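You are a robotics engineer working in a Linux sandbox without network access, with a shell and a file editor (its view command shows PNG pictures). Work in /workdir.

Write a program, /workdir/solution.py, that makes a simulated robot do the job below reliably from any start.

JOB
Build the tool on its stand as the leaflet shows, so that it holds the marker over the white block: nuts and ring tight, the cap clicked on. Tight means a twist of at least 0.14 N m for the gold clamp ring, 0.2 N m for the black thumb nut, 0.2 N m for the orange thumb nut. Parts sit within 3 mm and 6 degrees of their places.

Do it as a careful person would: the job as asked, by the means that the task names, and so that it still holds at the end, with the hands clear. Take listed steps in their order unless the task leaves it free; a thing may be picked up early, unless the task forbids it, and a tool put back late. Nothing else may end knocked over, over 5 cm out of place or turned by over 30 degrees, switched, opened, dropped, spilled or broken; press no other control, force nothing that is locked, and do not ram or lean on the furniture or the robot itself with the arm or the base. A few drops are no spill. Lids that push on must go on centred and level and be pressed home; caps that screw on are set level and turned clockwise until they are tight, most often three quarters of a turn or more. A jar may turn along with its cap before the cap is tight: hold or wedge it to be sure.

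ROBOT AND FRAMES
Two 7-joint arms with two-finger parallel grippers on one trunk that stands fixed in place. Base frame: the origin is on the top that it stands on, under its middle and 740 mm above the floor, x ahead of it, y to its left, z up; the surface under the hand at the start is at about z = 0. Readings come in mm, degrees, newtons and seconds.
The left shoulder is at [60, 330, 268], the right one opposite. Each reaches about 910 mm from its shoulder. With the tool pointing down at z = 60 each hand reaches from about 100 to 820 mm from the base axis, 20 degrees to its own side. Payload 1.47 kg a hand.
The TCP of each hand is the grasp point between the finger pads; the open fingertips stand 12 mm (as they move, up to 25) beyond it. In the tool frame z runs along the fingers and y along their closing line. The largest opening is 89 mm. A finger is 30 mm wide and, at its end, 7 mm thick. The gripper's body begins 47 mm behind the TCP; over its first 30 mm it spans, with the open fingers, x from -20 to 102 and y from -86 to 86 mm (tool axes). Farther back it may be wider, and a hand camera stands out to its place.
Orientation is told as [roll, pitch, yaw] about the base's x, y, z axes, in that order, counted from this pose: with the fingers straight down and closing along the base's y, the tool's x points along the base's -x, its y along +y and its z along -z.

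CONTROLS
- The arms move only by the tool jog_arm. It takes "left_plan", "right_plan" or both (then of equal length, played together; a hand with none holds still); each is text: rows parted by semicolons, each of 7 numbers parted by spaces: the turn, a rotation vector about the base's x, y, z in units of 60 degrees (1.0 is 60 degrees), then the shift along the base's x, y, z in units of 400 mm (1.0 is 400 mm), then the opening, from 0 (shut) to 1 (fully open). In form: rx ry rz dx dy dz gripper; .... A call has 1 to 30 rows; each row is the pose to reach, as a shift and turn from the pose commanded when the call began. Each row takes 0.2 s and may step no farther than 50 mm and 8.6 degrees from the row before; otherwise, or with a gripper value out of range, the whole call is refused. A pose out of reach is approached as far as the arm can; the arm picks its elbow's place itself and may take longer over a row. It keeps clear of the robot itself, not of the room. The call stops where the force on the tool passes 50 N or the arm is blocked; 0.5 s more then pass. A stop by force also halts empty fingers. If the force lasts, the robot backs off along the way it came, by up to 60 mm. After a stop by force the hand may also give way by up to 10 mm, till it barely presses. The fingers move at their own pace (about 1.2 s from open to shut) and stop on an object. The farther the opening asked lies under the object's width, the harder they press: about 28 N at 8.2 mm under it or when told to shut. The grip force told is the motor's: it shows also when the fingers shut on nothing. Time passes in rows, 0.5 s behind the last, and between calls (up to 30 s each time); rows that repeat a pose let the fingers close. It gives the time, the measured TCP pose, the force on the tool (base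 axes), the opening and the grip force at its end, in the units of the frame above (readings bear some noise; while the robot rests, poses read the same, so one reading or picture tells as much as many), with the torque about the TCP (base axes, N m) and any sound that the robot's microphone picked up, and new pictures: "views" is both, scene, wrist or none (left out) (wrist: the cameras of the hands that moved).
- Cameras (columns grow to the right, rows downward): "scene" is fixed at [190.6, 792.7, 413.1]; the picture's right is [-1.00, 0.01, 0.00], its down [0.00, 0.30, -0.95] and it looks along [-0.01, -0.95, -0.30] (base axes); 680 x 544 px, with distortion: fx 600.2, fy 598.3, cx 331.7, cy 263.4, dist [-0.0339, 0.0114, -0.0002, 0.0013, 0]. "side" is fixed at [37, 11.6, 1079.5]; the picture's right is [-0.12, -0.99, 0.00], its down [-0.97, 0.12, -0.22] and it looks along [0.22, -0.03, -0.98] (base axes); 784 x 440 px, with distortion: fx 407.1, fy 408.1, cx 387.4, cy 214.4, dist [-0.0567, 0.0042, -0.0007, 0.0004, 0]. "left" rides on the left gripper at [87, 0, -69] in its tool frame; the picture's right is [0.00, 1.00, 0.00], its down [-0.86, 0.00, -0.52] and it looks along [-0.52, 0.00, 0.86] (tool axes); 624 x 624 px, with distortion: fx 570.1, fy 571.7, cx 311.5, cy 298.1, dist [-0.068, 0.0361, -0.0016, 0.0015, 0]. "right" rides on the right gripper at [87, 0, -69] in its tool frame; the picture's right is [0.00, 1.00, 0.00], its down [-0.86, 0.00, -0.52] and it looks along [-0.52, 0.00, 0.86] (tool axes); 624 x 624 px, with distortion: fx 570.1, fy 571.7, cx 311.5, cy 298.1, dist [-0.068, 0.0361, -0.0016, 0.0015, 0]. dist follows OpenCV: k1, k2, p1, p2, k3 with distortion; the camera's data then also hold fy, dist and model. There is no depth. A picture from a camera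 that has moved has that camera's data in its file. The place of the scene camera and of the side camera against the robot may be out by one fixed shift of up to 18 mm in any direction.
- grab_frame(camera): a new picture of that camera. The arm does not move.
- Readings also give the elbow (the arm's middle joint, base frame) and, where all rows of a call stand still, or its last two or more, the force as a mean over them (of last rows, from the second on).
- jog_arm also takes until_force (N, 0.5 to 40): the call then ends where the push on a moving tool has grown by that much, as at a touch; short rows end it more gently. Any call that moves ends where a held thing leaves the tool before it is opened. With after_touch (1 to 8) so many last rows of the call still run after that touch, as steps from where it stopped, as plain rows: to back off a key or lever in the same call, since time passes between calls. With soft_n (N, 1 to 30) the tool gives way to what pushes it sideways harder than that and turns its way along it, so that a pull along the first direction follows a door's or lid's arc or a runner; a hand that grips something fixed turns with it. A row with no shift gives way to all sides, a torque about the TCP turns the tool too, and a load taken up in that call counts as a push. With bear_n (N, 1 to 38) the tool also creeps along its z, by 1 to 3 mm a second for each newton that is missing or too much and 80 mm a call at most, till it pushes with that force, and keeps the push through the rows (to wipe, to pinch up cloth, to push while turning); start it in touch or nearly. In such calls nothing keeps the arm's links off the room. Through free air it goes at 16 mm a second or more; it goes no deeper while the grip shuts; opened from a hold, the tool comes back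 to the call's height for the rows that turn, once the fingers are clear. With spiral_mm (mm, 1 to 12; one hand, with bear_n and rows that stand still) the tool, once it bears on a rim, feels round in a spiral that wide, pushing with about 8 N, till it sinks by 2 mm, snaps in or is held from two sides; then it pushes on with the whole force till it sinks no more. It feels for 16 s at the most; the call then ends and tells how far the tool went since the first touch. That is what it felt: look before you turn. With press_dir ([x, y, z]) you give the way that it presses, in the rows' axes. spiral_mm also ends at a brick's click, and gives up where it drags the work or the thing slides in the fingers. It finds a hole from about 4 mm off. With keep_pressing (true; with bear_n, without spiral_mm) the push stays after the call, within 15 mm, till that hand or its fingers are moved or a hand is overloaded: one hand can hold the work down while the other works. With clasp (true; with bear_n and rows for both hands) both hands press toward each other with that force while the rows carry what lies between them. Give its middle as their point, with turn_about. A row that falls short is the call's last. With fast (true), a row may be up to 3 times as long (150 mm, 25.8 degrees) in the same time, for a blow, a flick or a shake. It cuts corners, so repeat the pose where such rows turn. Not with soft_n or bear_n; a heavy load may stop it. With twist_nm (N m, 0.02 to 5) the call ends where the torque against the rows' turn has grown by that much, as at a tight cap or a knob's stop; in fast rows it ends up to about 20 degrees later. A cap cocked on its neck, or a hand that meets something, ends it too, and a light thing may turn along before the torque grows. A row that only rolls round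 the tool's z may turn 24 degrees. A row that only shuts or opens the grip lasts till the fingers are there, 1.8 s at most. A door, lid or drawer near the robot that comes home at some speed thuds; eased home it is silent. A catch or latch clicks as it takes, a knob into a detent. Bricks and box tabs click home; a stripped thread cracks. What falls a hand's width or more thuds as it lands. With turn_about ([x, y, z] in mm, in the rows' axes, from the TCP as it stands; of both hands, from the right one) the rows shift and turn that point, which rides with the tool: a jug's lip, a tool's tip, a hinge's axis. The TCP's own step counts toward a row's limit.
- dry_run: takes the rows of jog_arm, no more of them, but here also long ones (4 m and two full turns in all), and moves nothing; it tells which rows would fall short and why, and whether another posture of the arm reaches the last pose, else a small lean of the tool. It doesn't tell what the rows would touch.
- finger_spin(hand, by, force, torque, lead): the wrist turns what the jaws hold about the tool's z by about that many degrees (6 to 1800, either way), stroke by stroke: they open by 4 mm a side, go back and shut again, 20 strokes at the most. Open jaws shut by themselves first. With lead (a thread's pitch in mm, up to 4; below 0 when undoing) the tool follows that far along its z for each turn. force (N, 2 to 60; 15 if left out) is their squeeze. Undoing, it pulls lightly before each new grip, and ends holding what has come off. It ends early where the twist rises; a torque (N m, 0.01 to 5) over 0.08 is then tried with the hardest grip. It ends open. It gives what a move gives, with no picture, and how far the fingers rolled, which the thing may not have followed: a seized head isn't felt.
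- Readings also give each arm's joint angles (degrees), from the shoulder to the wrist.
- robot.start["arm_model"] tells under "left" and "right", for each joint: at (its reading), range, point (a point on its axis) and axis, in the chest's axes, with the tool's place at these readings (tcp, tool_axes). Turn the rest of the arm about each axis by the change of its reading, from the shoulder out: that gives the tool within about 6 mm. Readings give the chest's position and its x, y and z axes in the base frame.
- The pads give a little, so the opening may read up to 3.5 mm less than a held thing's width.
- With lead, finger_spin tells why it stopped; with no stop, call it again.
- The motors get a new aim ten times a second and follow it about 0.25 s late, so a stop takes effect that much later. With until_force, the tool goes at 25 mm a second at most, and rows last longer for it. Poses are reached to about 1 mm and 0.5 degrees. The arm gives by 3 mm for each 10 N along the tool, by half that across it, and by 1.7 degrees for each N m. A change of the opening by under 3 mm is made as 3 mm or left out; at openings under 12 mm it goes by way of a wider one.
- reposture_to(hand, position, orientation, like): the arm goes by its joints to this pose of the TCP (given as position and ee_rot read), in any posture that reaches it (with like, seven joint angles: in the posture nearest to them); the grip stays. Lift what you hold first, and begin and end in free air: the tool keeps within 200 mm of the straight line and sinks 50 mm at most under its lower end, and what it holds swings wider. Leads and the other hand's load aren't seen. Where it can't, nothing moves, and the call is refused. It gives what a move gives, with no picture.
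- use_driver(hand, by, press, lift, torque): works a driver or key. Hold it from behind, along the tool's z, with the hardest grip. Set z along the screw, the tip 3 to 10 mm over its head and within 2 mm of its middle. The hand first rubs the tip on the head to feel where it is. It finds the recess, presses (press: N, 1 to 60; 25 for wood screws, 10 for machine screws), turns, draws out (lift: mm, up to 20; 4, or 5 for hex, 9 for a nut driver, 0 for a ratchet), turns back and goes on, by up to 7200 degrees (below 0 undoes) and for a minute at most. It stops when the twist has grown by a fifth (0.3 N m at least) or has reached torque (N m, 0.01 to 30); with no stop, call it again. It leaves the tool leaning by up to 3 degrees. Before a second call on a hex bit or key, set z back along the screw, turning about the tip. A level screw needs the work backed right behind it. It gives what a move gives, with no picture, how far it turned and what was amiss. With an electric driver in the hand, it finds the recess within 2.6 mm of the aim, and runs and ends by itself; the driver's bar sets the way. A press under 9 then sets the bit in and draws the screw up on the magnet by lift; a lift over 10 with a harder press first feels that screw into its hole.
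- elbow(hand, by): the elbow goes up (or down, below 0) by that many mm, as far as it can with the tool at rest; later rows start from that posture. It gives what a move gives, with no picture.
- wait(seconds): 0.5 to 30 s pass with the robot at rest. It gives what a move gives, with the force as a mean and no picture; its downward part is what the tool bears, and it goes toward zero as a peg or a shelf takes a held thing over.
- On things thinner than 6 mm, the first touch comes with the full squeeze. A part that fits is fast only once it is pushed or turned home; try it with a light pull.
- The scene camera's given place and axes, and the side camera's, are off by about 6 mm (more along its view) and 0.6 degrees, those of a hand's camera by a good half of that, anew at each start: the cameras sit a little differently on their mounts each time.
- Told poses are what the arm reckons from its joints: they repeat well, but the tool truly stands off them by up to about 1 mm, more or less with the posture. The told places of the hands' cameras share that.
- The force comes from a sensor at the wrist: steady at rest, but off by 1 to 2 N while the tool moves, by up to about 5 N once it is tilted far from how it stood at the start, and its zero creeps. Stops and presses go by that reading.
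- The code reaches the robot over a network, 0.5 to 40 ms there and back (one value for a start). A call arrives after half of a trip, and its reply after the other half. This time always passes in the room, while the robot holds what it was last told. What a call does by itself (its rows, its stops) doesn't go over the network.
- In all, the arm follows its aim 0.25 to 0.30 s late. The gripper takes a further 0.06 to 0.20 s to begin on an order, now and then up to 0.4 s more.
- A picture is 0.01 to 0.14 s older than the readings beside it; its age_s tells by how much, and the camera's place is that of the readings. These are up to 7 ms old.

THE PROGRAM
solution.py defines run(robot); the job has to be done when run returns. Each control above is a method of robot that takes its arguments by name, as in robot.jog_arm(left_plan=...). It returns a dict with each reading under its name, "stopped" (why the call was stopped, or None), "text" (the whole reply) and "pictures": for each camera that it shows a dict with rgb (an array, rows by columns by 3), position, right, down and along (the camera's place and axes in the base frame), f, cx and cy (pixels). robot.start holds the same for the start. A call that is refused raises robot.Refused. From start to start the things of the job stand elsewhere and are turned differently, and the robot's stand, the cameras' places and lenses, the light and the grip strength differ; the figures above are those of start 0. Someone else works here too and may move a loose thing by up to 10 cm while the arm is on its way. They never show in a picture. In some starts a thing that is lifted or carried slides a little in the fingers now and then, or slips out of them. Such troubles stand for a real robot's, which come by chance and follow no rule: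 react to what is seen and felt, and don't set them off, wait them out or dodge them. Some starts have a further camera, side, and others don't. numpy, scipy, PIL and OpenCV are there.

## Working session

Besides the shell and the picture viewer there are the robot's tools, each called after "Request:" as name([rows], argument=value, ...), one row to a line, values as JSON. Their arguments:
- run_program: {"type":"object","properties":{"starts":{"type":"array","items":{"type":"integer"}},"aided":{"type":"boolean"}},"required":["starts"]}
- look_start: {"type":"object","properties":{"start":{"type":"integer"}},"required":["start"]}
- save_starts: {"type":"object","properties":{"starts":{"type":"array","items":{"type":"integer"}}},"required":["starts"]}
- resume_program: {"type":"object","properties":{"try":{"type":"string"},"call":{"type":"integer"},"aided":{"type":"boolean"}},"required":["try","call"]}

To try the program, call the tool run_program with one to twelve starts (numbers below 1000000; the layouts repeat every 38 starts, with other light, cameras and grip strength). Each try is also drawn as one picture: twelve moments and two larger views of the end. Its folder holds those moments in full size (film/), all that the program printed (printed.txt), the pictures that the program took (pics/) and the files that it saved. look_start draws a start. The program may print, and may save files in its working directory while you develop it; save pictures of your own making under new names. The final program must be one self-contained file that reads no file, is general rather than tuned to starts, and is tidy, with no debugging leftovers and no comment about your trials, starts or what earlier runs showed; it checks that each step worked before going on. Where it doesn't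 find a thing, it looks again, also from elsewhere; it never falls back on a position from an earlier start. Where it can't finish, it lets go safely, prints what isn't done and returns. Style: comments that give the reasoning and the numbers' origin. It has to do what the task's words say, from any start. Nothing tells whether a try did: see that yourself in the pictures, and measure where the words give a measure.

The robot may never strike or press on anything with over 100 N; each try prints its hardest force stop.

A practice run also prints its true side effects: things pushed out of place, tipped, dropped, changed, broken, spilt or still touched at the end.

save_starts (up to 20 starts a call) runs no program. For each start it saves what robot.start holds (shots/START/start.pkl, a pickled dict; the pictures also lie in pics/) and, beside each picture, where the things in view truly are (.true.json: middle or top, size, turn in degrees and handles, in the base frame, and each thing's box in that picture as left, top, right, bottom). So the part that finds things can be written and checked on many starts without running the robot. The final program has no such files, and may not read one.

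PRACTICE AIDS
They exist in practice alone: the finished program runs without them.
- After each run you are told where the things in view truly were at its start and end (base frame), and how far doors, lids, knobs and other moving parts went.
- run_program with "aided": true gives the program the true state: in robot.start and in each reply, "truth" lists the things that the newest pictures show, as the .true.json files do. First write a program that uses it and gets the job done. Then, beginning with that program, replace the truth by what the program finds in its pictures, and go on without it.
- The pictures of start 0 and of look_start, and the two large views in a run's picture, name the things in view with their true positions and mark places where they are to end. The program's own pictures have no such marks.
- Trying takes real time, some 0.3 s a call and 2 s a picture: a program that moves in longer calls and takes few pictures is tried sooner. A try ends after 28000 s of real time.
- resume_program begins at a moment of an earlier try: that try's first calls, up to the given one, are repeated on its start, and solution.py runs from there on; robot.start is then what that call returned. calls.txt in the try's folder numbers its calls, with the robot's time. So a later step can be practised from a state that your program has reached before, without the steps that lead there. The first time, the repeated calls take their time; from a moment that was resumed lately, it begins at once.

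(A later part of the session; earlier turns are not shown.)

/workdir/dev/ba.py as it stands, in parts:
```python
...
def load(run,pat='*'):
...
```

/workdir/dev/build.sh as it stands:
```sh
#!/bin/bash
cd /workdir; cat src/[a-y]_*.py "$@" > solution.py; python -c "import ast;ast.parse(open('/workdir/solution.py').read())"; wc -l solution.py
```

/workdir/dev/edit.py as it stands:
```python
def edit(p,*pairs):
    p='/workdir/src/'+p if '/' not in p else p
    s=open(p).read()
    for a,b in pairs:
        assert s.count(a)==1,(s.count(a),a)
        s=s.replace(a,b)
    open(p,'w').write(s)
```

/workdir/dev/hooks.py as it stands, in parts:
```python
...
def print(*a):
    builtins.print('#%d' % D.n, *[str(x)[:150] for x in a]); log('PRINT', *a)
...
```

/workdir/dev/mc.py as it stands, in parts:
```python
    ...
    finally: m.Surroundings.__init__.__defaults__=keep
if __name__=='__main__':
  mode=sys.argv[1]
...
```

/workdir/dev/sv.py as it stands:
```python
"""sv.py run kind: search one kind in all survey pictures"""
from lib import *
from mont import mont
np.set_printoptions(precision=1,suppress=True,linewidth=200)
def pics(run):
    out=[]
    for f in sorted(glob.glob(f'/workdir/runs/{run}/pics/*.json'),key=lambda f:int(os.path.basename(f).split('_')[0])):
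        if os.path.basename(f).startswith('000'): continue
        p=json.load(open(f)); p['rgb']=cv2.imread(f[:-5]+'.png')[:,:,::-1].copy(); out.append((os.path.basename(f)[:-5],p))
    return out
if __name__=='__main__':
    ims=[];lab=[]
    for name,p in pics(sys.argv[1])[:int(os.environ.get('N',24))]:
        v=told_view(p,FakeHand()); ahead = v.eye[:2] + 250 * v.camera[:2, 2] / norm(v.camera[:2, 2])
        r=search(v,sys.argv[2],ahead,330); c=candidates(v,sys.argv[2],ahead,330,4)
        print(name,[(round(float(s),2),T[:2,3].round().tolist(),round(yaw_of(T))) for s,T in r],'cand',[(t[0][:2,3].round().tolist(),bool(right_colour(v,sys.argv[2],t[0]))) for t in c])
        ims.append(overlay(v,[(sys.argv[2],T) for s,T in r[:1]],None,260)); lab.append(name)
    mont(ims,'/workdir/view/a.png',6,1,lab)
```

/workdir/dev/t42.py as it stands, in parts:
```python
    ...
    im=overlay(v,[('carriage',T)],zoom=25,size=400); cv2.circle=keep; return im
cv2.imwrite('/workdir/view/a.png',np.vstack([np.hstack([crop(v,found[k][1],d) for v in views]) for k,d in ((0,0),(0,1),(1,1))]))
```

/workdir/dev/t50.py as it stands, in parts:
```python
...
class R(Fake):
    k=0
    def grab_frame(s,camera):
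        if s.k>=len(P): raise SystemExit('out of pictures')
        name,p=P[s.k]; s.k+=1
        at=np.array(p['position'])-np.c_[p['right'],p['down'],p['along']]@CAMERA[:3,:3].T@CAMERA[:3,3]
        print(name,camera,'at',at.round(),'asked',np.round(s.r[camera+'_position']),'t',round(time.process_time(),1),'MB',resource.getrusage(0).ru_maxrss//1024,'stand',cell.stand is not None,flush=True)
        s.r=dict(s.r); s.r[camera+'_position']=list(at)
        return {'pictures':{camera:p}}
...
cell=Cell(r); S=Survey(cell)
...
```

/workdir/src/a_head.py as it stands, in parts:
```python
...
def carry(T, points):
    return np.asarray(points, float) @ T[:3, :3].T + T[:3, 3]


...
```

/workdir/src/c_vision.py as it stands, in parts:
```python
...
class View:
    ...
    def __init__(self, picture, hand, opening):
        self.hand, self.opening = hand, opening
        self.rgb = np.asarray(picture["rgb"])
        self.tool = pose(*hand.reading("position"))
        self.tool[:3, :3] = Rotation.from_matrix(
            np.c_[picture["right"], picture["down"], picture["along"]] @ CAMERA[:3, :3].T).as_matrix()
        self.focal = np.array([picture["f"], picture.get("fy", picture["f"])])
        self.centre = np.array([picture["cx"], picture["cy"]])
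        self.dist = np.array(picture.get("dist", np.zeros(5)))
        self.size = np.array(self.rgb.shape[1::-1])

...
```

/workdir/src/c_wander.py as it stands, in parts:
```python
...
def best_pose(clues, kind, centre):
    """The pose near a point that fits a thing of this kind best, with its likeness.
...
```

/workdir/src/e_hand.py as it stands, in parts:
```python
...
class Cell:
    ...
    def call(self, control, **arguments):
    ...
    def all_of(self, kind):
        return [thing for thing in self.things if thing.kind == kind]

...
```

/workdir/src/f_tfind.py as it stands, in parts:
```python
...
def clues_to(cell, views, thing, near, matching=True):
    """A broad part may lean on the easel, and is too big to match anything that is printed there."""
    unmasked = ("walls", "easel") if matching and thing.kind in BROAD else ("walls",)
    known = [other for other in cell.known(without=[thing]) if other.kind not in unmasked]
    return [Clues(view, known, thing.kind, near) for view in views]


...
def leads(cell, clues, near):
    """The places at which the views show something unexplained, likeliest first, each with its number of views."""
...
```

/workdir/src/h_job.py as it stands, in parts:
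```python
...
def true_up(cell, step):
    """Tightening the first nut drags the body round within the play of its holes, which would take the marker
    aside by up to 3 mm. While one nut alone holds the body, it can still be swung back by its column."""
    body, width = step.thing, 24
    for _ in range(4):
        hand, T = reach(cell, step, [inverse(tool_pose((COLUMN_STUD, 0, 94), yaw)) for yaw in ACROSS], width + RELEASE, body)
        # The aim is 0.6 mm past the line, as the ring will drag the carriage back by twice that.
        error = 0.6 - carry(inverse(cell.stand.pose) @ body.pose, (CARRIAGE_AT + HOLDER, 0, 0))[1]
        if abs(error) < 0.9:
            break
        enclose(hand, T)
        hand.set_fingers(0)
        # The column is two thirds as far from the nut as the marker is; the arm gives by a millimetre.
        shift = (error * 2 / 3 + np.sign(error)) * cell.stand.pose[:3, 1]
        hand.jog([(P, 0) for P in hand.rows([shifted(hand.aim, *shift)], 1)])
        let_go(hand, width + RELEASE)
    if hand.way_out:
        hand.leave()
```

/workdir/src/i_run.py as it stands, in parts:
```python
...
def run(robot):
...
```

```bash
cd /workdir; cat > /tmp/e.py <<'EOF'
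import sys; sys.path.insert(0,'dev')
from edit import edit
edit('src/h_job.py', ('''        # The aim is 0.6 mm past the line, as the ring will drag the carriage back by twice that.
        error = 0.6 - carry(''','''        # The aim is past the line, as the ring will drag the carriage back within its own play of 2.4 mm.
        error = 1.2 - carry('''),
('if abs(error) < 0.9:','if abs(error) < 0.8:'),
('''the arm gives by a millimetre.
        shift = (error * 2 / 3 + np.sign(error))''','''the arm gives by 1.7 mm.
        shift = (error * 2 / 3 + 1.7 * np.sign(error))'''))
EOF
python /tmp/e.py; for s in 68 69; do echo == $s; tail -n 150 runs/047_start$s/calls.txt | awk '{d=$2-p; p=$2; printf "%s:%s(%d) ", $1, substr($4,1,1), d}'; echo; done; head -c 600 runs/047_start68/calls.txt | head -3
```

```text
== 68
551:j(1185) 552:j(3) 553:j(2) 554:j(2) 555:j(3) 556:r(1) 557:g(0) 558:j(1) 559:g(0) 560:j(1) 561:j(1) 562:j(1) 563:g(0) 564:j(2) 565:j(2) 566:r(2) 567:g(0) 568:j(2) 569:j(4) 570:g(0) 571:j(17) 572:j(1) 573:j(2) 574:g(0) 575:j(17) 576:j(1) 577:j(2) 578:g(0) 579:j(17) 580:j(1) 581:j(2) 582:g(0) 583:j(17) 584:j(1) 585:j(2) 586:g(0) 587:j(17) 588:j(1) 589:r(1) 590:j(1) 591:g(0) 592:j(1) 593:j(3) 594:j(2) 595:j(1) 596:j(2) 597:j(2) 598:r(3) 599:j(1) 600:g(0) 601:j(1) 602:g(0) 603:j(1) 604:j(2) 605:j(1) 606:g(0) 607:j(2) 608:j(2) 609:r(5) 610:g(0) 611:j(2) 612:j(4) 613:g(0) 614:j(7) 615:j(8) 616:j(1) 617:j(1) 618:j(1) 619:j(1) 620:j(1) 621:j(1) 622:j(15) 623:j(1) 624:j(1) 625:j(1) 626:j(1) 627:j(1) 628:r(2) 629:g(0) 630:j(2) 631:j(2) 632:j(1) 633:j(1) 634:j(3) 635:j(1) 636:j(3) 637:j(2) 638:j(3) 639:j(2) 640:j(3) 641:j(2) 642:j(3) 643:j(2) 644:j(3) 645:j(2) 646:j(3) 647:j(2) 648:j(3) 649:j(2) 650:j(3) 651:j(2) 652:j(3) 653:j(2) 654:j(3) 655:j(2) 656:j(3) 657:j(2) 658:j(3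) 659:j(2) 660:j(3) 661:j(2) 662:j(2) 663:j(2) 664:j(2) 665:j(2) 666:j(3) 667:j(1) 668:j(1) 669:j(1) 670:j(1) 671:j(1) 672:j(1) 673:j(1) 674:j(1) 675:j(1) 676:j(1) 677:j(1) 678:g(0) 679:j(2) 680:r(4) 681:g(0) 682:j(1) 683:j(2) 684:j(2) 685:g(0) 686:j(2) 687:r(1) 688:g(0) 689:j(1) 690:j(4) 691:j(1) 692:j(1) 693:j(1) 694:r(4) 695:g(0) 696:j(3) 697:j(3) 698:j(1) 699:r(1) 700:r(1) 
== 69
613:j(1163) 614:r(1) 615:j(1) 616:g(0) 617:j(1) 618:j(2) 619:j(2) 620:j(1) 621:j(1) 622:j(2) 623:r(2) 624:r(2) 625:j(2) 626:r(1) 627:r(1) 628:r(1) 629:g(0) 630:j(1) 631:g(0) 632:j(1) 633:j(1) 634:j(1) 635:g(0) 636:j(1) 637:r(2) 638:g(0) 639:j(2) 640:j(2) 641:g(0) 642:j(1) 643:j(3) 644:g(0) 645:j(17) 646:j(0) 647:j(1) 648:g(0) 649:j(17) 650:j(1) 651:j(1) 652:g(0) 653:j(17) 654:j(1) 655:j(1) 656:g(0) 657:j(17) 658:j(0) 659:j(1) 660:g(0) 661:j(17) 662:j(1) 663:r(1) 664:g(0) 665:j(1) 666:j(2) 667:j(2) 668:j(1) 669:j(1) 670:r(2) 671:r(1) 672:r(1) 673:r(3) 674:r(2) 675:r(2) 676:j(2) 677:g(0) 678:j(1) 679:g(0) 680:j(1) 681:j(1) 682:j(1) 683:g(0) 684:j(1) 685:j(2) 686:r(4) 687:g(0) 688:j(2) 689:j(6) 690:j(1) 691:j(1) 692:j(1) 693:j(1) 694:j(1) 695:j(1) 696:r(2) 697:g(0) 698:j(2) 699:j(1) 700:j(1) 701:j(1) 702:j(2) 703:j(1) 704:j(2) 705:j(2) 706:j(3) 707:j(2) 708:j(3) 709:j(2) 710:j(2) 711:j(2) 712:j(3) 713:j(2) 714:j(3) 715:j(2) 716:j(3) 717:j(2) 718:j(2) 719:j(2) 720:j(3) 721:j(2) 722:j(3) 723:j(2) 724:j(2) 725:j(2) 726:j(2) 727:j(2) 728:j(3) 729:j(2) 730:j(3) 731:j(2) 732:j(2) 733:j(2) 734:j(2) 735:j(1) 736:j(0) 737:j(1) 738:j(1) 739:j(1) 740:g(0) 741:j(2) 742:r(3) 743:g(0) 744:j(1) 745:j(2) 746:j(1) 747:g(0) 748:j(1) 749:r(1) 750:g(0) 751:j(1) 752:j(3) 753:j(1) 754:j(1) 755:j(1) 756:r(0) 757:g(0) 758:j(2) 759:j(3) 760:j(1) 761:r(3) 762:r(2) 
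1 1.5 s jog_arm
2 6.3 s reposture_to
3 7.3 s jog_arm
```

```bash
cd /workdir; cat > dev/pc.py <<'EOF'
"""pc.py run call...: pictures of a plain run by call number"""
import sys,glob,cv2,json,numpy as np
def pic(run,n):
    looks=[int(l.split()[0]) for l in open(f'/workdir/runs/{run}/calls.txt') if 'grab_frame' in l]
    F=sorted(glob.glob(f'/workdir/runs/{run}/pics/*.png'),key=lambda f:int(f.split('/')[-1].split('_')[0]))
    return F[looks.index(n)-len(looks)]
if __name__=='__main__':
    ims=[]
    for a in sys.argv[1:]:
        if '_' in a: run=a; continue
        f=pic(run,int(a)); p=json.load(open(f[:-4]+'.json')); C=np.array([[0,-0.85514,-0.5184],[1,0,0],[0,-0.5184,0.85514]])
        R=np.c_[p['right'],p['down'],p['along']]@C.T; print(run,a,f.split('/')[-1],(np.array(p['position'])-R@[87,0,-69]).round(1),round(np.degrees(np.arctan2(-R[1,0],-R[0,0]))))
        im=cv2.imread(f)[290:624,150:484]; im=cv2.resize(im,(400,400),interpolation=cv2.INTER_CUBIC); im=(255*(im/255.)**.7).astype(np.uint8); im=cv2.rotate(im,cv2.ROTATE_180); cv2.putText(im,run[-2:]+' '+a,(5,25),0,.8,(0,255,255),2); ims.append(im)
    ims+=[ims[0]*0]*(-len(ims)%4)
    cv2.imwrite('/workdir/view/a.png',np.vstack([np.hstack(ims[k:k+4]) for k in range(0,len(ims),4)]))
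EOF
python dev/pc.py 047_start68 567 570 586 613 047_start69 641 644 660 687
```

```text
047_start68 567 622_right.png [ 290.9 -362.7  265.5] 90
047_start68 570 625_right.png [ 291.7 -362.5  201.9] 120
047_start68 586 642_right.png [ 291.3 -362.3  201.7] 120
047_start68 613 670_right.png [ 292.5 -362.6  201.5] -60
047_start69 641 695_right.png [289.   39.9 223.5] -61
047_start69 644 698_right.png [290.   38.5 200.6] -61
047_start69 660 715_right.png [289.2  37.2 200.5] -61
047_start69 687 743_left.png [288.7  39.2 264.4] 89
```

View /workdir/view/a.png

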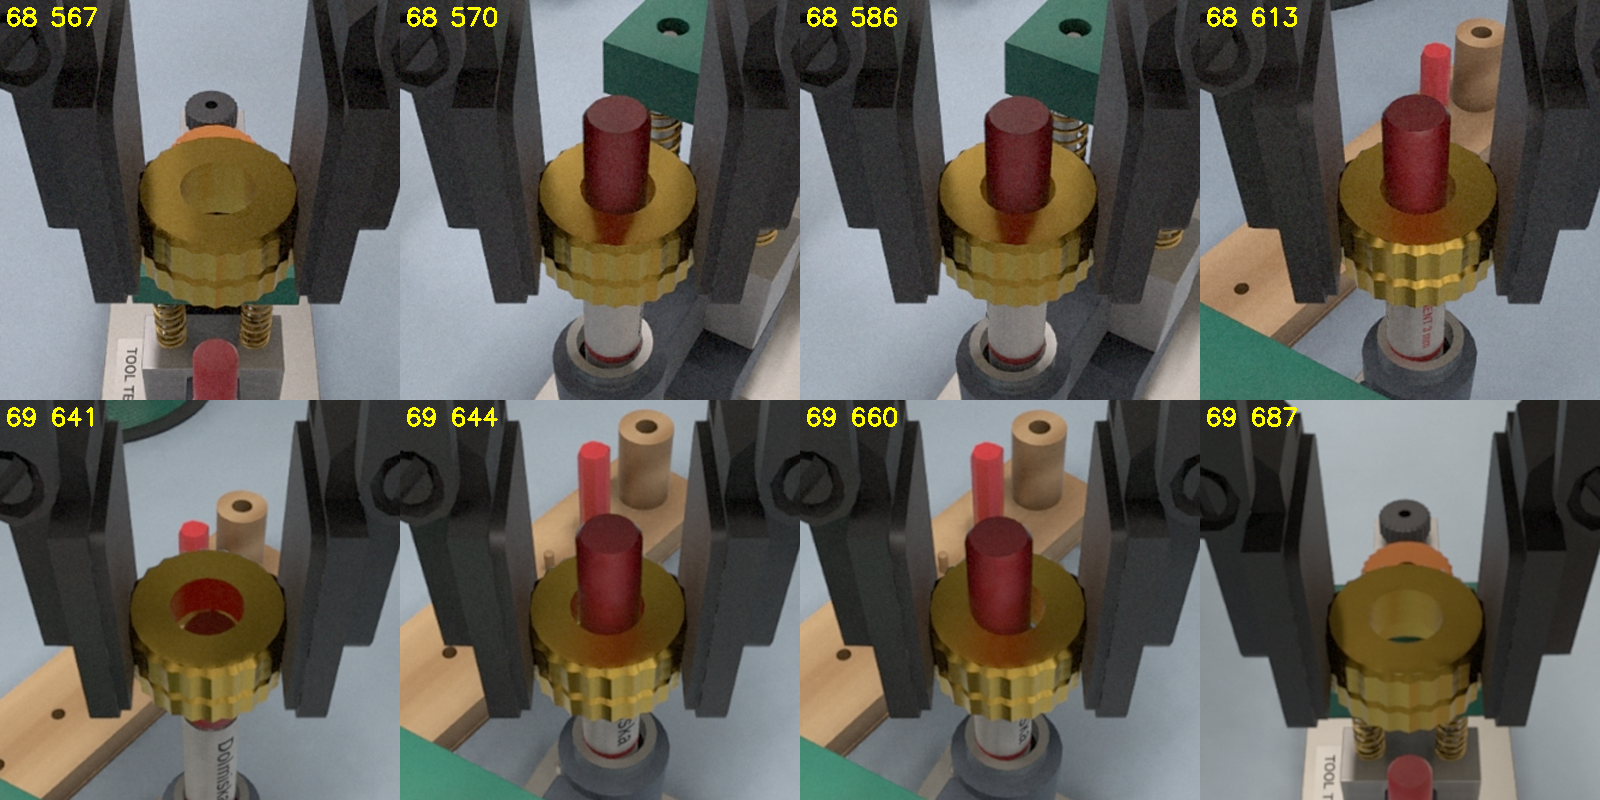

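```bash
cd /workdir; cat > dev/t51.py <<'EOF'
exec(open('/workdir/dev/t50.py').read())
V=S.views[-3:]; del S
for kind in ('body','carriage','block','rod','spring','black nut','marker'):
    th=cell.all_of(kind)[0]; t=time.process_time(); p=np.array([290,-60,10.])
    cl=clues_to(cell,V,th,p); L=leads(cell,cl,p); s,T=best_pose(cl,kind,np.array([330,-160,16.]))
    print(kind,round(s,2),round(time.process_time()-t,1),resource.getrusage(0).ru_maxrss//1024)
EOF
cd dev; timeout 550 python t51.py 047_start71 | tail -7; cd ..; bash dev/build.sh
```

```text
body 0.03 5.5 284
carriage 0.11 5.2 287
block 0.08 3.0 287
rod 0.15 2.1 287
spring 0.0 1.6 295
black nut 0.05 2.1 295
marker 0.0 4.6 295
2727 solution.py
```

Request:
run_program(starts=[71,74,75,76,77,78,79,81,83,84], aided=false)

```text
start 71: the program ran to its end; ended at 1503 s after 796 calls; force stops 0; side effects: none; picture: runs/049_start71/film.png
truly, at the start (base frame, mm): block mount middle [304.0, -265.0, 17.0], turned -133.0 degrees; white sample block middle [198.0, -364.0, 21.0], turned 173.0 degrees; profile post middle [405.0, 64.0, 38.0], turned 180.0 degrees; profile post middle [421.0, 315.0, 38.0], turned 153.0 degrees; tool body middle [141.0, 193.0, 54.0], turned 8.0 degrees; guide rod middle [429.0, -223.0, 52.0], turned -85.0 degrees; coil spring middle [437.0, -296.0, 37.0], turned -85.0 degrees; guide rod middle [432.0, -263.0, 52.0], turned -85.0 degrees; coil spring middle [440.0, -331.0, 37.0], turned -85.0 degrees; marker carriage middle [429.0, -111.0, 18.0], turned 61.0 degrees; green spring plate middle [261.0, -456.0, 6.0], turned -110.0 degrees; tracing marker middle [447.0, -406.0, 84.0], turned -85.0 degrees; black thumb nut middle [320.0, 408.0, 8.0],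 turned 39.0 degrees; black thumb nut middle [182.0, 13.0, 8.0], turned 146.0 degrees; orange thumb nut middle [472.0, 67.0, 8.0], turned 106.0 degrees; gold clamp ring middle [401.0, -520.0, 8.0], turned 61.0 degrees
truly, at the end (base frame, mm): block mount middle [290.0, -150.0, 29.0], turned 91.0 degrees; white sample block middle [290.0, -150.0, 57.0], turned -89.0 degrees; profile post middle [290.0, 50.0, 49.0], turned 90.0 degrees; profile post middle [290.0, -5.0, 49.0], turned -90.0 degrees; tool body middle [291.0, -34.0, 141.0], turned -90.0 degrees; guide rod middle [277.0, -112.0, 138.0], turned 74.0 degrees; coil spring middle [277.0, -111.0, 158.0], turned 90.0 degrees; guide rod middle [305.0, -112.0, 138.0], turned -76.0 degrees; coil spring middle [305.0, -112.0, 158.0], turned 120.0 degrees; marker carriage middle [291.0, -138.0, 129.0], turned -90.0 degrees; green spring plate middle [291.0, -102.0, 182.0], turned -90.0 degrees; tracing marker middle [291.0, -161.0, 143.0], turned 90.0 degrees; black thumb nut middle [290.0, -5.0, 108.0], turned -15.0 degrees; black thumb nut middle [290.0, 50.0, 108.0], turned -59.0 degrees; orange thumb nut middle [291.0, -92.0, 195.0], turned 144.0 degrees; gold clamp ring middle [291.0, -161.0, 149.0], turned 108.0 degrees
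the block slipped out of the fingers
the post slipped out of the fingers
The tool is built.

start 74: the program ran to its end; ended at 1447 s after 765 calls; force stops 0; side effects: none; picture: runs/049_start74/film.png
truly, at the start (base frame, mm): block mount middle [439.0, -372.0, 17.0], turned -103.0 degrees; white sample block middle [270.0, -224.0, 21.0], turned -91.0 degrees; profile post middle [327.0, 484.0, 38.0], turned -41.0 degrees; profile post middle [452.0, 435.0, 38.0], turned 32.0 degrees; tool body middle [420.0, 220.0, 54.0], turned -112.0 degrees; guide rod middle [396.0, -84.0, 52.0], turned -86.0 degrees; coil spring middle [402.0, -157.0, 37.0], turned -86.0 degrees; guide rod middle [398.0, -124.0, 52.0], turned -86.0 degrees; coil spring middle [404.0, -192.0, 37.0], turned -86.0 degrees; marker carriage middle [151.0, 48.0, 18.0], turned 172.0 degrees; green spring plate middle [199.0, -125.0, 6.0], turned -143.0 degrees; tracing marker middle [409.0, -267.0, 84.0], turned -86.0 degrees; black thumb nut middle [221.0, 282.0, 8.0], turned 109.0 degrees; black thumb nut middle [306.0, 393.0, 8.0], turned -110.0 degrees; orange thumb nut middle [196.0, 115.0, 8.0], turned 141.0 degrees; gold clamp ring middle [590.0, -138.0, 8.0], turned -141.0 degrees
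truly, at the end (base frame, mm): block mount middle [290.0, 0.0, 29.0], turned 90.0 degrees; white sample block middle [290.0, 0.0, 57.0], turned -90.0 degrees; profile post middle [290.0, 200.0, 49.0], turned -90.0 degrees; profile post middle [290.0, 145.0, 49.0], turned 180.0 degrees; tool body middle [291.0, 116.0, 141.0], turned -90.0 degrees; guide rod middle [277.0, 37.0, 138.0], turned 45.0 degrees; coil spring middle [276.0, 38.0, 158.0], turned 89.0 degrees; guide rod middle [304.0, 37.0, 138.0], turned -73.0 degrees; coil spring middle [304.0, 38.0, 158.0], turned 119.0 degrees; marker carriage middle [290.0, 12.0, 129.0], turned -91.0 degrees; green spring plate middle [291.0, 47.0, 182.0], turned -90.0 degrees; tracing marker middle [290.0, -11.0, 143.0], turned -150.0 degrees; black thumb nut middle [290.0, 145.0, 108.0], turned 66.0 degrees; black thumb nut middle [290.0, 200.0, 108.0], turned 82.0 degrees; orange thumb nut middle [291.0, 58.0, 195.0], turned -1.0 degrees; gold clamp ring middle [290.0, -11.0, 149.0], turned 101.0 degrees
the ring is not where it was
The tool is built.

start 75: the program ran to its end; ended at 1458 s after 742 calls; force stops 0; side effects: none; picture: runs/049_start75/film.png
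truly, at the start (base frame, mm): block mount middle [110.0, -18.0, 17.0], turned -133.0 degrees; white sample block middle [313.0, -322.0, 21.0], turned -78.0 degrees; profile post middle [353.0, 332.0, 38.0], turned 27.0 degrees; profile post middle [124.0, 236.0, 38.0], turned 49.0 degrees; tool body middle [488.0, 301.0, 54.0], turned -176.0 degrees; guide rod middle [416.0, -80.0, 52.0], turned -90.0 degrees; coil spring middle [418.0, -154.0, 37.0], turned -90.0 degrees; guide rod middle [416.0, -120.0, 52.0], turned -90.0 degrees; coil spring middle [418.0, -189.0, 37.0], turned -90.0 degrees; marker carriage middle [338.0, -431.0, 18.0], turned -88.0 degrees; green spring plate middle [182.0, -139.0, 6.0], turned 44.0 degrees; tracing marker middle [419.0, -264.0, 84.0], turned -90.0 degrees; black thumb nut middle [408.0, -20.0, 8.0], turned 107.0 degrees; black thumb nut middle [412.0, 71.0, 8.0], turned -101.0 degrees; orange thumb nut middle [411.0, 398.0, 8.0], turned -70.0 degrees; gold clamp ring middle [448.0, -422.0, 8.0], turned 57.0 degrees
truly, at the end (base frame, mm): block mount middle [290.0, -50.0, 29.0], turned -90.0 degrees; white sample block middle [290.0, -50.0, 57.0], turned -90.0 degrees; profile post middle [290.0, 150.0, 49.0], turned -180.0 degrees; profile post middle [291.0, 94.0, 49.0], turned -180.0 degrees; tool body middle [291.0, 65.0, 141.0], turned -90.0 degrees; guide rod middle [277.0, -13.0, 138.0], turned 105.0 degrees; coil spring middle [277.0, -13.0, 158.0], turned 93.0 degrees; guide rod middle [305.0, -13.0, 138.0], turned -45.0 degrees; coil spring middle [305.0, -13.0, 158.0], turned 121.0 degrees; marker carriage middle [290.0, -38.0, 129.0], turned -90.0 degrees; green spring plate middle [291.0, -3.0, 182.0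], turned -90.0 degrees; tracing marker middle [290.0, -62.0, 143.0], turned -47.0 degrees; black thumb nut middle [290.0, 95.0, 108.0], turned -67.0 degrees; black thumb nut middle [290.0, 150.0, 108.0], turned -81.0 degrees; orange thumb nut middle [291.0, 8.0, 195.0], turned -152.0 degrees; gold clamp ring middle [290.0, -62.0, 149.0], turned -160.0 degrees
the black nut is not where it was
The tool is built.

start 76: the program ran to its end; ended at 1410 s after 752 calls; force stops 0; side effects: none; picture: runs/049_start76/film.png
truly, at the start (base frame, mm): block mount middle [251.0, -329.0, 17.0], turned -27.0 degrees; white sample block middle [76.0, -109.0, 21.0], turned 161.0 degrees; profile post middle [388.0, 150.0, 38.0], turned -132.0 degrees; profile post middle [155.0, 217.0, 38.0], turned 3.0 degrees; tool body middle [297.0, 252.0, 54.0], turned 91.0 degrees; guide rod middle [426.0, -237.0, 52.0], turned -91.0 degrees; coil spring middle [426.0, -311.0, 37.0], turned -91.0 degrees; guide rod middle [425.0, -277.0, 52.0], turned -91.0 degrees; coil spring middle [425.0, -346.0, 37.0], turned -91.0 degrees; marker carriage middle [590.0, -248.0, 18.0], turned -66.0 degrees; green spring plate middle [242.0, -509.0, 6.0], turned -84.0 degrees; tracing marker middle [424.0, -421.0, 84.0], turned -91.0 degrees; black thumb nut middle [381.0, 13.0, 8.0], turned 177.0 degrees; black thumb nut middle [397.0, -104.0, 8.0], turned -133.0 degrees; orange thumb nut middle [159.0, -12.0, 8.0], turned 122.0 degrees; gold clamp ring middle [151.0, -204.0, 8.0], turned 133.0 degrees
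truly, at the end (base frame, mm): block mount middle [290.0, -150.0, 29.0], turned 90.0 degrees; white sample block middle [290.0, -150.0, 57.0], turned -90.0 degrees; profile post middle [290.0, 50.0, 49.0], turned -1.0 degrees; profile post middle [291.0, -5.0, 49.0], turned -180.0 degrees; tool body middle [290.0, -34.0, 141.0], turned -90.0 degrees; guide rod middle [303.0, -113.0, 138.0], turned -45.0 degrees; coil spring middle [275.0, -112.0, 158.0], turned 28.0 degrees; guide rod middle [275.0, -112.0, 138.0], turned -105.0 degrees; coil spring middle [303.0, -112.0, 158.0], turned 123.0 degrees; marker carriage middle [289.0, -138.0, 129.0], turned -90.0 degrees; green spring plate middle [290.0, -103.0, 182.0], turned -90.0 degrees; tracing marker middle [289.0, -162.0, 143.0], turned -83.0 degrees; black thumb nut middle [290.0, -5.0, 108.0], turned 78.0 degrees; black thumb nut middle [290.0, 50.0, 108.0], turned 145.0 degrees; orange thumb nut middle [290.0, -92.0, 195.0], turned 150.0 degrees; gold clamp ring middle [289.0, -161.0, 149.0], turned -5.0 degrees
The tool is built.

start 77: the program ran to its end; ended at 1413 s after 720 calls; force stops 0; side effects: none; picture: runs/049_start77/film.png
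truly, at the start (base frame, mm): block mount middle [184.0, 17.0, 17.0], turned -157.0 degrees; white sample block middle [236.0, -328.0, 21.0], turned 72.0 degrees; profile post middle [183.0, 449.0, 38.0], turned -74.0 degrees; profile post middle [437.0, 332.0, 38.0], turned -140.0 degrees; tool body middle [376.0, 533.0, 54.0], turned -174.0 degrees; guide rod middle [430.0, -17.0, 52.0], turned -94.0 degrees; coil spring middle [426.0, -91.0, 37.0], turned -94.0 degrees; guide rod middle [427.0, -57.0, 52.0], turned -94.0 degrees; coil spring middle [424.0, -126.0, 37.0], turned -94.0 degrees; marker carriage middle [361.0, -292.0, 18.0], turned -126.0 degrees; green spring plate middle [157.0, -129.0, 6.0], turned -47.0 degrees; tracing marker middle [419.0, -200.0, 84.0], turned -94.0 degrees; black thumb nut middle [451.0, 150.0, 8.0], turned -65.0 degrees; black thumb nut middle [387.0, 97.0, 8.0], turned -4.0 degrees; orange thumb nut middle [315.0, 348.0, 8.0], turned 179.0 degrees; gold clamp ring middle [267.0, -207.0, 8.0], turned -1.0 degrees
truly, at the end (base frame, mm): block mount middle [290.0, 50.0, 29.0], turned -90.0 degrees; white sample block middle [290.0, 50.0, 57.0], turned -91.0 degrees; profile post middle [290.0, 195.0, 49.0], turned 90.0 degrees; profile post middle [290.0, 250.0, 49.0], turned -180.0 degrees; tool body middle [290.0, 165.0, 141.0], turned -90.0 degrees; guide rod middle [304.0, 87.0, 138.0], turned 166.0 degrees; coil spring middle [276.0, 88.0, 158.0], turned 89.0 degrees; guide rod middle [276.0, 87.0, 138.0], turned -75.0 degrees; coil spring middle [305.0, 87.0, 158.0], turned 120.0 degrees; marker carriage middle [290.0, 62.0, 129.0], turned -90.0 degrees; green spring plate middle [291.0, 97.0, 182.0], turned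 -90.0 degrees; tracing marker middle [290.0, 38.0, 143.0], turned -134.0 degrees; black thumb nut middle [290.0, 250.0, 108.0], turned -164.0 degrees; black thumb nut middle [290.0, 195.0, 108.0], turned 71.0 degrees; orange thumb nut middle [290.0, 108.0, 195.0], turned -146.0 degrees; gold clamp ring middle [290.0, 38.0, 149.0], turned -175.0 degrees
the block slipped out of the fingers
The tool is built.

start 78: the program ran to its end; ended at 1452 s after 775 calls; force stops 0; side effects: none; picture: runs/049_start78/film.png
truly, at the start (base frame, mm): block mount middle [365.0, -215.0, 17.0], turned 157.0 degrees; white sample block middle [156.0, -117.0, 21.0], turned 103.0 degrees; profile post middle [290.0, 628.0, 38.0], turned 110.0 degrees; profile post middle [401.0, 285.0, 38.0], turned 70.0 degrees; tool body middle [193.0, 468.0, 54.0], turned -140.0 degrees; guide rod middle [428.0, 110.0, 52.0], turned -105.0 degrees; coil spring middle [410.0, 39.0, 37.0], turned -105.0 degrees; guide rod middle [418.0, 72.0, 52.0], turned -105.0 degrees; coil spring middle [401.0, 5.0, 37.0], turned -105.0 degrees; marker carriage middle [110.0, 27.0, 18.0], turned 158.0 degrees; green spring plate middle [142.0, 199.0, 6.0], turned -121.0 degrees; tracing marker middle [381.0, -67.0, 84.0], turned -105.0 degrees; black thumb nut middle [422.0, 534.0, 8.0], turned -114.0 degrees; black thumb nut middle [449.0, 226.0, 8.0], turned -165.0 degrees; orange thumb nut middle [428.0, 461.0, 8.0], turned -166.0 degrees; gold clamp ring middle [278.0, -11.0, 8.0], turned 79.0 degrees
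truly, at the end (base frame, mm): block mount middle [290.0, 150.0, 29.0], turned 90.0 degrees; white sample block middle [289.0, 151.0, 57.0], turned -90.0 degrees; profile post middle [290.0, 350.0, 49.0], turned -180.0 degrees; profile post middle [290.0, 295.0, 49.0], turned -90.0 degrees; tool body middle [290.0, 265.0, 141.0], turned -90.0 degrees; guide rod middle [304.0, 187.0, 138.0], turned 105.0 degrees; coil spring middle [277.0, 188.0, 158.0], turned 30.0 degrees; guide rod middle [276.0, 187.0, 138.0], turned -137.0 degrees; coil spring middle [304.0, 186.0, 158.0], turned 117.0 degrees; marker carriage middle [290.0, 162.0, 129.0], turned -92.0 degrees; green spring plate middle [290.0, 197.0, 182.0], turned -90.0 degrees; tracing marker middle [289.0, 138.0, 143.0], turned 44.0 degrees; black thumb nut middle [290.0, 295.0, 108.0], turned -16.0 degrees; black thumb nut middle [290.0, 350.0, 108.0], turned 62.0 degrees; orange thumb nut middle [290.0, 208.0, 195.0], turned -2.0 degrees; gold clamp ring middle [289.0, 138.0, 149.0], turned -47.0 degrees
the block is not where it was
The tool is built.

start 79: the program ran to its end; ended at 1353 s after 711 calls; force stops 0; side effects: none; picture: runs/049_start79/film.png
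truly, at the start (base frame, mm): block mount middle [338.0, -277.0, 17.0], turned -33.0 degrees; white sample block middle [199.0, -356.0, 21.0], turned 41.0 degrees; profile post middle [190.0, 302.0, 38.0], turned -99.0 degrees; profile post middle [266.0, 385.0, 38.0], turned -95.0 degrees; tool body middle [389.0, 226.0, 54.0], turned 93.0 degrees; guide rod middle [443.0, -138.0, 52.0], turned -90.0 degrees; coil spring middle [445.0, -212.0, 37.0], turned -90.0 degrees; guide rod middle [443.0, -178.0, 52.0], turned -90.0 degrees; coil spring middle [445.0, -247.0, 37.0], turned -90.0 degrees; marker carriage middle [434.0, 39.0, 18.0], turned -138.0 degrees; green spring plate middle [193.0, -175.0, 6.0], turned 167.0 degrees; tracing marker middle [445.0, -322.0, 84.0], turned -90.0 degrees; black thumb nut middle [479.0, 263.0, 8.0], turned -34.0 degrees; black thumb nut middle [401.0, -77.0, 8.0], turned 95.0 degrees; orange thumb nut middle [329.0, 447.0, 8.0], turned -49.0 degrees; gold clamp ring middle [251.0, -496.0, 8.0], turned 58.0 degrees
truly, at the end (base frame, mm): block mount middle [290.0, -50.0, 29.0], turned 91.0 degrees; white sample block middle [290.0, -50.0, 57.0], turned -89.0 degrees; profile post middle [291.0, 96.0, 49.0], turned 0.0 degrees; profile post middle [290.0, 151.0, 49.0], turned -90.0 degrees; tool body middle [290.0, 65.0, 141.0], turned -90.0 degrees; guide rod middle [304.0, -13.0, 138.0], turned -75.0 degrees; coil spring middle [276.0, -12.0, 158.0], turned 74.0 degrees; guide rod middle [276.0, -13.0, 138.0], turned -106.0 degrees; coil spring middle [303.0, -13.0, 158.0], turned 119.0 degrees; marker carriage middle [290.0, -38.0, 129.0], turned -90.0 degrees; green spring plate middle [290.0, -3.0, 182.0],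 turned -90.0 degrees; tracing marker middle [289.0, -62.0, 143.0], turned -46.0 degrees; black thumb nut middle [290.0, 150.0, 108.0], turned 62.0 degrees; black thumb nut middle [290.0, 95.0, 108.0], turned 57.0 degrees; orange thumb nut middle [290.0, 8.0, 195.0], turned 70.0 degrees; red pen cap middle [289.0, -63.0, 206.0], turned -93.0 degrees
The tool is built.

start 81: the program ran to its end; ended at 1454 s after 692 calls; force stops 0; side effects: none; picture: runs/049_start81/film.png
truly, at the start (base frame, mm): block mount middle [301.0, -388.0, 17.0], turned -68.0 degrees; white sample block middle [410.0, -519.0, 21.0], turned -76.0 degrees; profile post middle [295.0, 245.0, 38.0], turned 55.0 degrees; profile post middle [459.0, -104.0, 38.0], turned 1.0 degrees; tool body middle [134.0, 147.0, 54.0], turned -73.0 degrees; guide rod middle [424.0, -238.0, 52.0], turned -88.0 degrees; coil spring middle [428.0, -312.0, 37.0], turned -88.0 degrees; guide rod middle [426.0, -278.0, 52.0], turned -88.0 degrees; coil spring middle [430.0, -347.0, 37.0], turned -88.0 degrees; marker carriage middle [430.0, -7.0, 18.0], turned -170.0 degrees; green spring plate middle [442.0, -167.0, 6.0], turned 118.0 degrees; tracing marker middle [432.0, -422.0, 84.0], turned -88.0 degrees; black thumb nut middle [471.0, 119.0, 8.0], turned 31.0 degrees; black thumb nut middle [336.0, 152.0, 8.0], turned 108.0 degrees; orange thumb nut middle [457.0, 227.0, 8.0], turned -93.0 degrees; gold clamp ring middle [191.0, -489.0, 8.0], turned 120.0 degrees
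truly, at the end (base frame, mm): block mount middle [290.0, -150.0, 29.0], turned 90.0 degrees; white sample block middle [290.0, -149.0, 57.0], turned -91.0 degrees; profile post middle [290.0, -5.0, 49.0], turned -86.0 degrees; profile post middle [290.0, 50.0, 49.0], turned -90.0 degrees; tool body middle [291.0, -35.0, 141.0], turned -90.0 degrees; guide rod middle [305.0, -113.0, 138.0], turned 136.0 degrees; coil spring middle [278.0, -113.0, 158.0], turned 31.0 degrees; guide rod middle [277.0, -113.0, 138.0], turned -74.0 degrees; coil spring middle [306.0, -113.0, 158.0], turned 124.0 degrees; marker carriage middle [292.0, -138.0, 129.0], turned -89.0 degrees; green spring plate middle [291.0, -103.0, 182.0], turned -89.0 degrees; tracing marker middle [292.0, -161.0, 143.0], turned 13.0 degrees; black thumb nut middle [290.0, 50.0, 108.0], turned 109.0 degrees; black thumb nut middle [290.0, -5.0, 108.0], turned -84.0 degrees; orange thumb nut middle [291.0, -92.0, 195.0], turned 42.0 degrees; gold clamp ring middle [292.0, -162.0, 149.0], turned -173.0 degrees
the post slipped out of the fingers
the orange nut slipped out of the fingers
the cap does not go in
The tool is built.

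start 83: the program ran to its end; ended at 1399 s after 740 calls; force stops 0; side effects: none; picture: runs/049_start83/film.png
truly, at the start (base frame, mm): block mount middle [191.0, -443.0, 17.0], turned -132.0 degrees; white sample block middle [402.0, -658.0, 21.0], turned 43.0 degrees; profile post middle [406.0, 33.0, 38.0], turned -83.0 degrees; profile post middle [341.0, 187.0, 38.0], turned 168.0 degrees; tool body middle [198.0, 182.0, 54.0], turned 27.0 degrees; guide rod middle [424.0, -346.0, 52.0], turned -95.0 degrees; coil spring middle [420.0, -420.0, 37.0], turned -95.0 degrees; guide rod middle [421.0, -386.0, 52.0], turned -95.0 degrees; coil spring middle [417.0, -455.0, 37.0], turned -95.0 degrees; marker carriage middle [408.0, -125.0, 18.0], turned 6.0 degrees; green spring plate middle [289.0, -629.0, 6.0], turned 106.0 degrees; tracing marker middle [410.0, -530.0, 84.0], turned -95.0 degrees; black thumb nut middle [395.0, -37.0, 8.0], turned 61.0 degrees; black thumb nut middle [335.0, 322.0, 8.0], turned -167.0 degrees; orange thumb nut middle [133.0, -54.0, 8.0], turned 78.0 degrees; gold clamp ring middle [338.0, -361.0, 8.0], turned -148.0 degrees
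truly, at the end (base frame, mm): block mount middle [290.0, -250.0, 29.0], turned -90.0 degrees; white sample block middle [291.0, -249.0, 57.0], turned -90.0 degrees; profile post middle [290.0, -104.0, 49.0], turned 90.0 degrees; profile post middle [290.0, -50.0, 49.0], turned 90.0 degrees; tool body middle [290.0, -134.0, 141.0], turned -90.0 degrees; guide rod middle [276.0, -212.0, 138.0], turned 45.0 degrees; coil spring middle [276.0, -212.0, 158.0], turned 28.0 degrees; guide rod middle [304.0, -212.0, 138.0], turned 136.0 degrees; coil spring middle [304.0, -213.0, 158.0], turned 114.0 degrees; marker carriage middle [290.0, -238.0, 129.0], turned -91.0 degrees; green spring plate middle [291.0, -203.0, 182.0], turned -90.0 degrees; tracing marker middle [289.0, -261.0, 143.0], turned 74.0 degrees; black thumb nut middle [290.0, -50.0, 108.0], turned -8.0 degrees; black thumb nut middle [290.0, -105.0, 108.0], turned -47.0 degrees; orange thumb nut middle [290.0, -192.0, 195.0], turned 116.0 degrees; gold clamp ring middle [289.0, -261.0, 149.0], turned 70.0 degrees
the black nut is not where it was
the carriage slipped out of the fingers
The tool is built.

start 84: the program ran to its end; ended at 1543 s after 826 calls; force stops 0; side effects: none; picture: runs/049_start84/film.png
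truly, at the start (base frame, mm): block mount middle [113.0, -192.0, 17.0], turned 135.0 degrees; white sample block middle [235.0, -259.0, 21.0], turned -128.0 degrees; profile post middle [356.0, 338.0, 38.0], turned -148.0 degrees; profile post middle [468.0, 152.0, 38.0], turned -129.0 degrees; tool body middle [271.0, 341.0, 54.0], turned -103.0 degrees; guide rod middle [427.0, -159.0, 52.0], turned -105.0 degrees; coil spring middle [410.0, -231.0, 37.0], turned -105.0 degrees; guide rod middle [416.0, -198.0, 52.0], turned -105.0 degrees; coil spring middle [401.0, -265.0, 37.0], turned -105.0 degrees; marker carriage middle [124.0, 69.0, 18.0], turned 160.0 degrees; green spring plate middle [412.0, 29.0, 6.0], turned 52.0 degrees; tracing marker middle [382.0, -337.0, 84.0], turned -105.0 degrees; black thumb nut middle [142.0, 204.0, 8.0], turned -160.0 degrees; black thumb nut middle [185.0, 367.0, 8.0], turned 50.0 degrees; orange thumb nut middle [408.0, -48.0, 8.0], turned -139.0 degrees; gold clamp ring middle [278.0, -382.0, 8.0], turned -179.0 degrees
truly, at the end (base frame, mm): block mount middle [290.0, -50.0, 29.0], turned 90.0 degrees; white sample block middle [290.0, -50.0, 57.0], turned -90.0 degrees; profile post middle [290.0, 95.0, 49.0], turned 90.0 degrees; profile post middle [289.0, 151.0, 49.0], turned -90.0 degrees; tool body middle [291.0, 65.0, 141.0], turned -90.0 degrees; guide rod middle [305.0, -13.0, 138.0], turned -134.0 degrees; coil spring middle [277.0, -13.0, 158.0], turned 33.0 degrees; guide rod middle [277.0, -13.0, 138.0], turned -104.0 degrees; coil spring middle [305.0, -13.0, 158.0], turned 124.0 degrees; marker carriage middle [291.0, -38.0, 129.0], turned -90.0 degrees; green spring plate middle [291.0, -3.0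, 182.0], turned -90.0 degrees; tracing marker middle [292.0, -62.0, 143.0], turned -79.0 degrees; black thumb nut middle [290.0, 95.0, 108.0], turned 144.0 degrees; black thumb nut middle [290.0, 150.0, 108.0], turned -2.0 degrees; orange thumb nut middle [291.0, 8.0, 195.0], turned -75.0 degrees; gold clamp ring middle [292.0, -62.0, 149.0], turned -143.0 degrees
the cap does not go in
The tool is built.
```

```bash
cd /workdir; python dev/pc.py 049_start81 643 646 662 680 049_start84 776 779 795 813
```

```text
049_start81 643 700_right.png [ 290.3 -162.2  292.5] 90
049_start81 646 703_right.png [ 290.4 -161.8  253.3] 90
049_start81 662 720_right.png [ 291.2 -161.9  253.2] 89
049_start81 680 738_right.png [ 289.8 -161.6  293. ] -91
049_start84 776 833_right.png [290.8 -59.6 291.8] 88
049_start84 779 837_right.png [291.  -59.8 252.4] 89
049_start84 795 854_right.png [291.2 -61.6 252.6] 88
049_start84 813 872_right.png [291.  -62.4 291.3] -91
```

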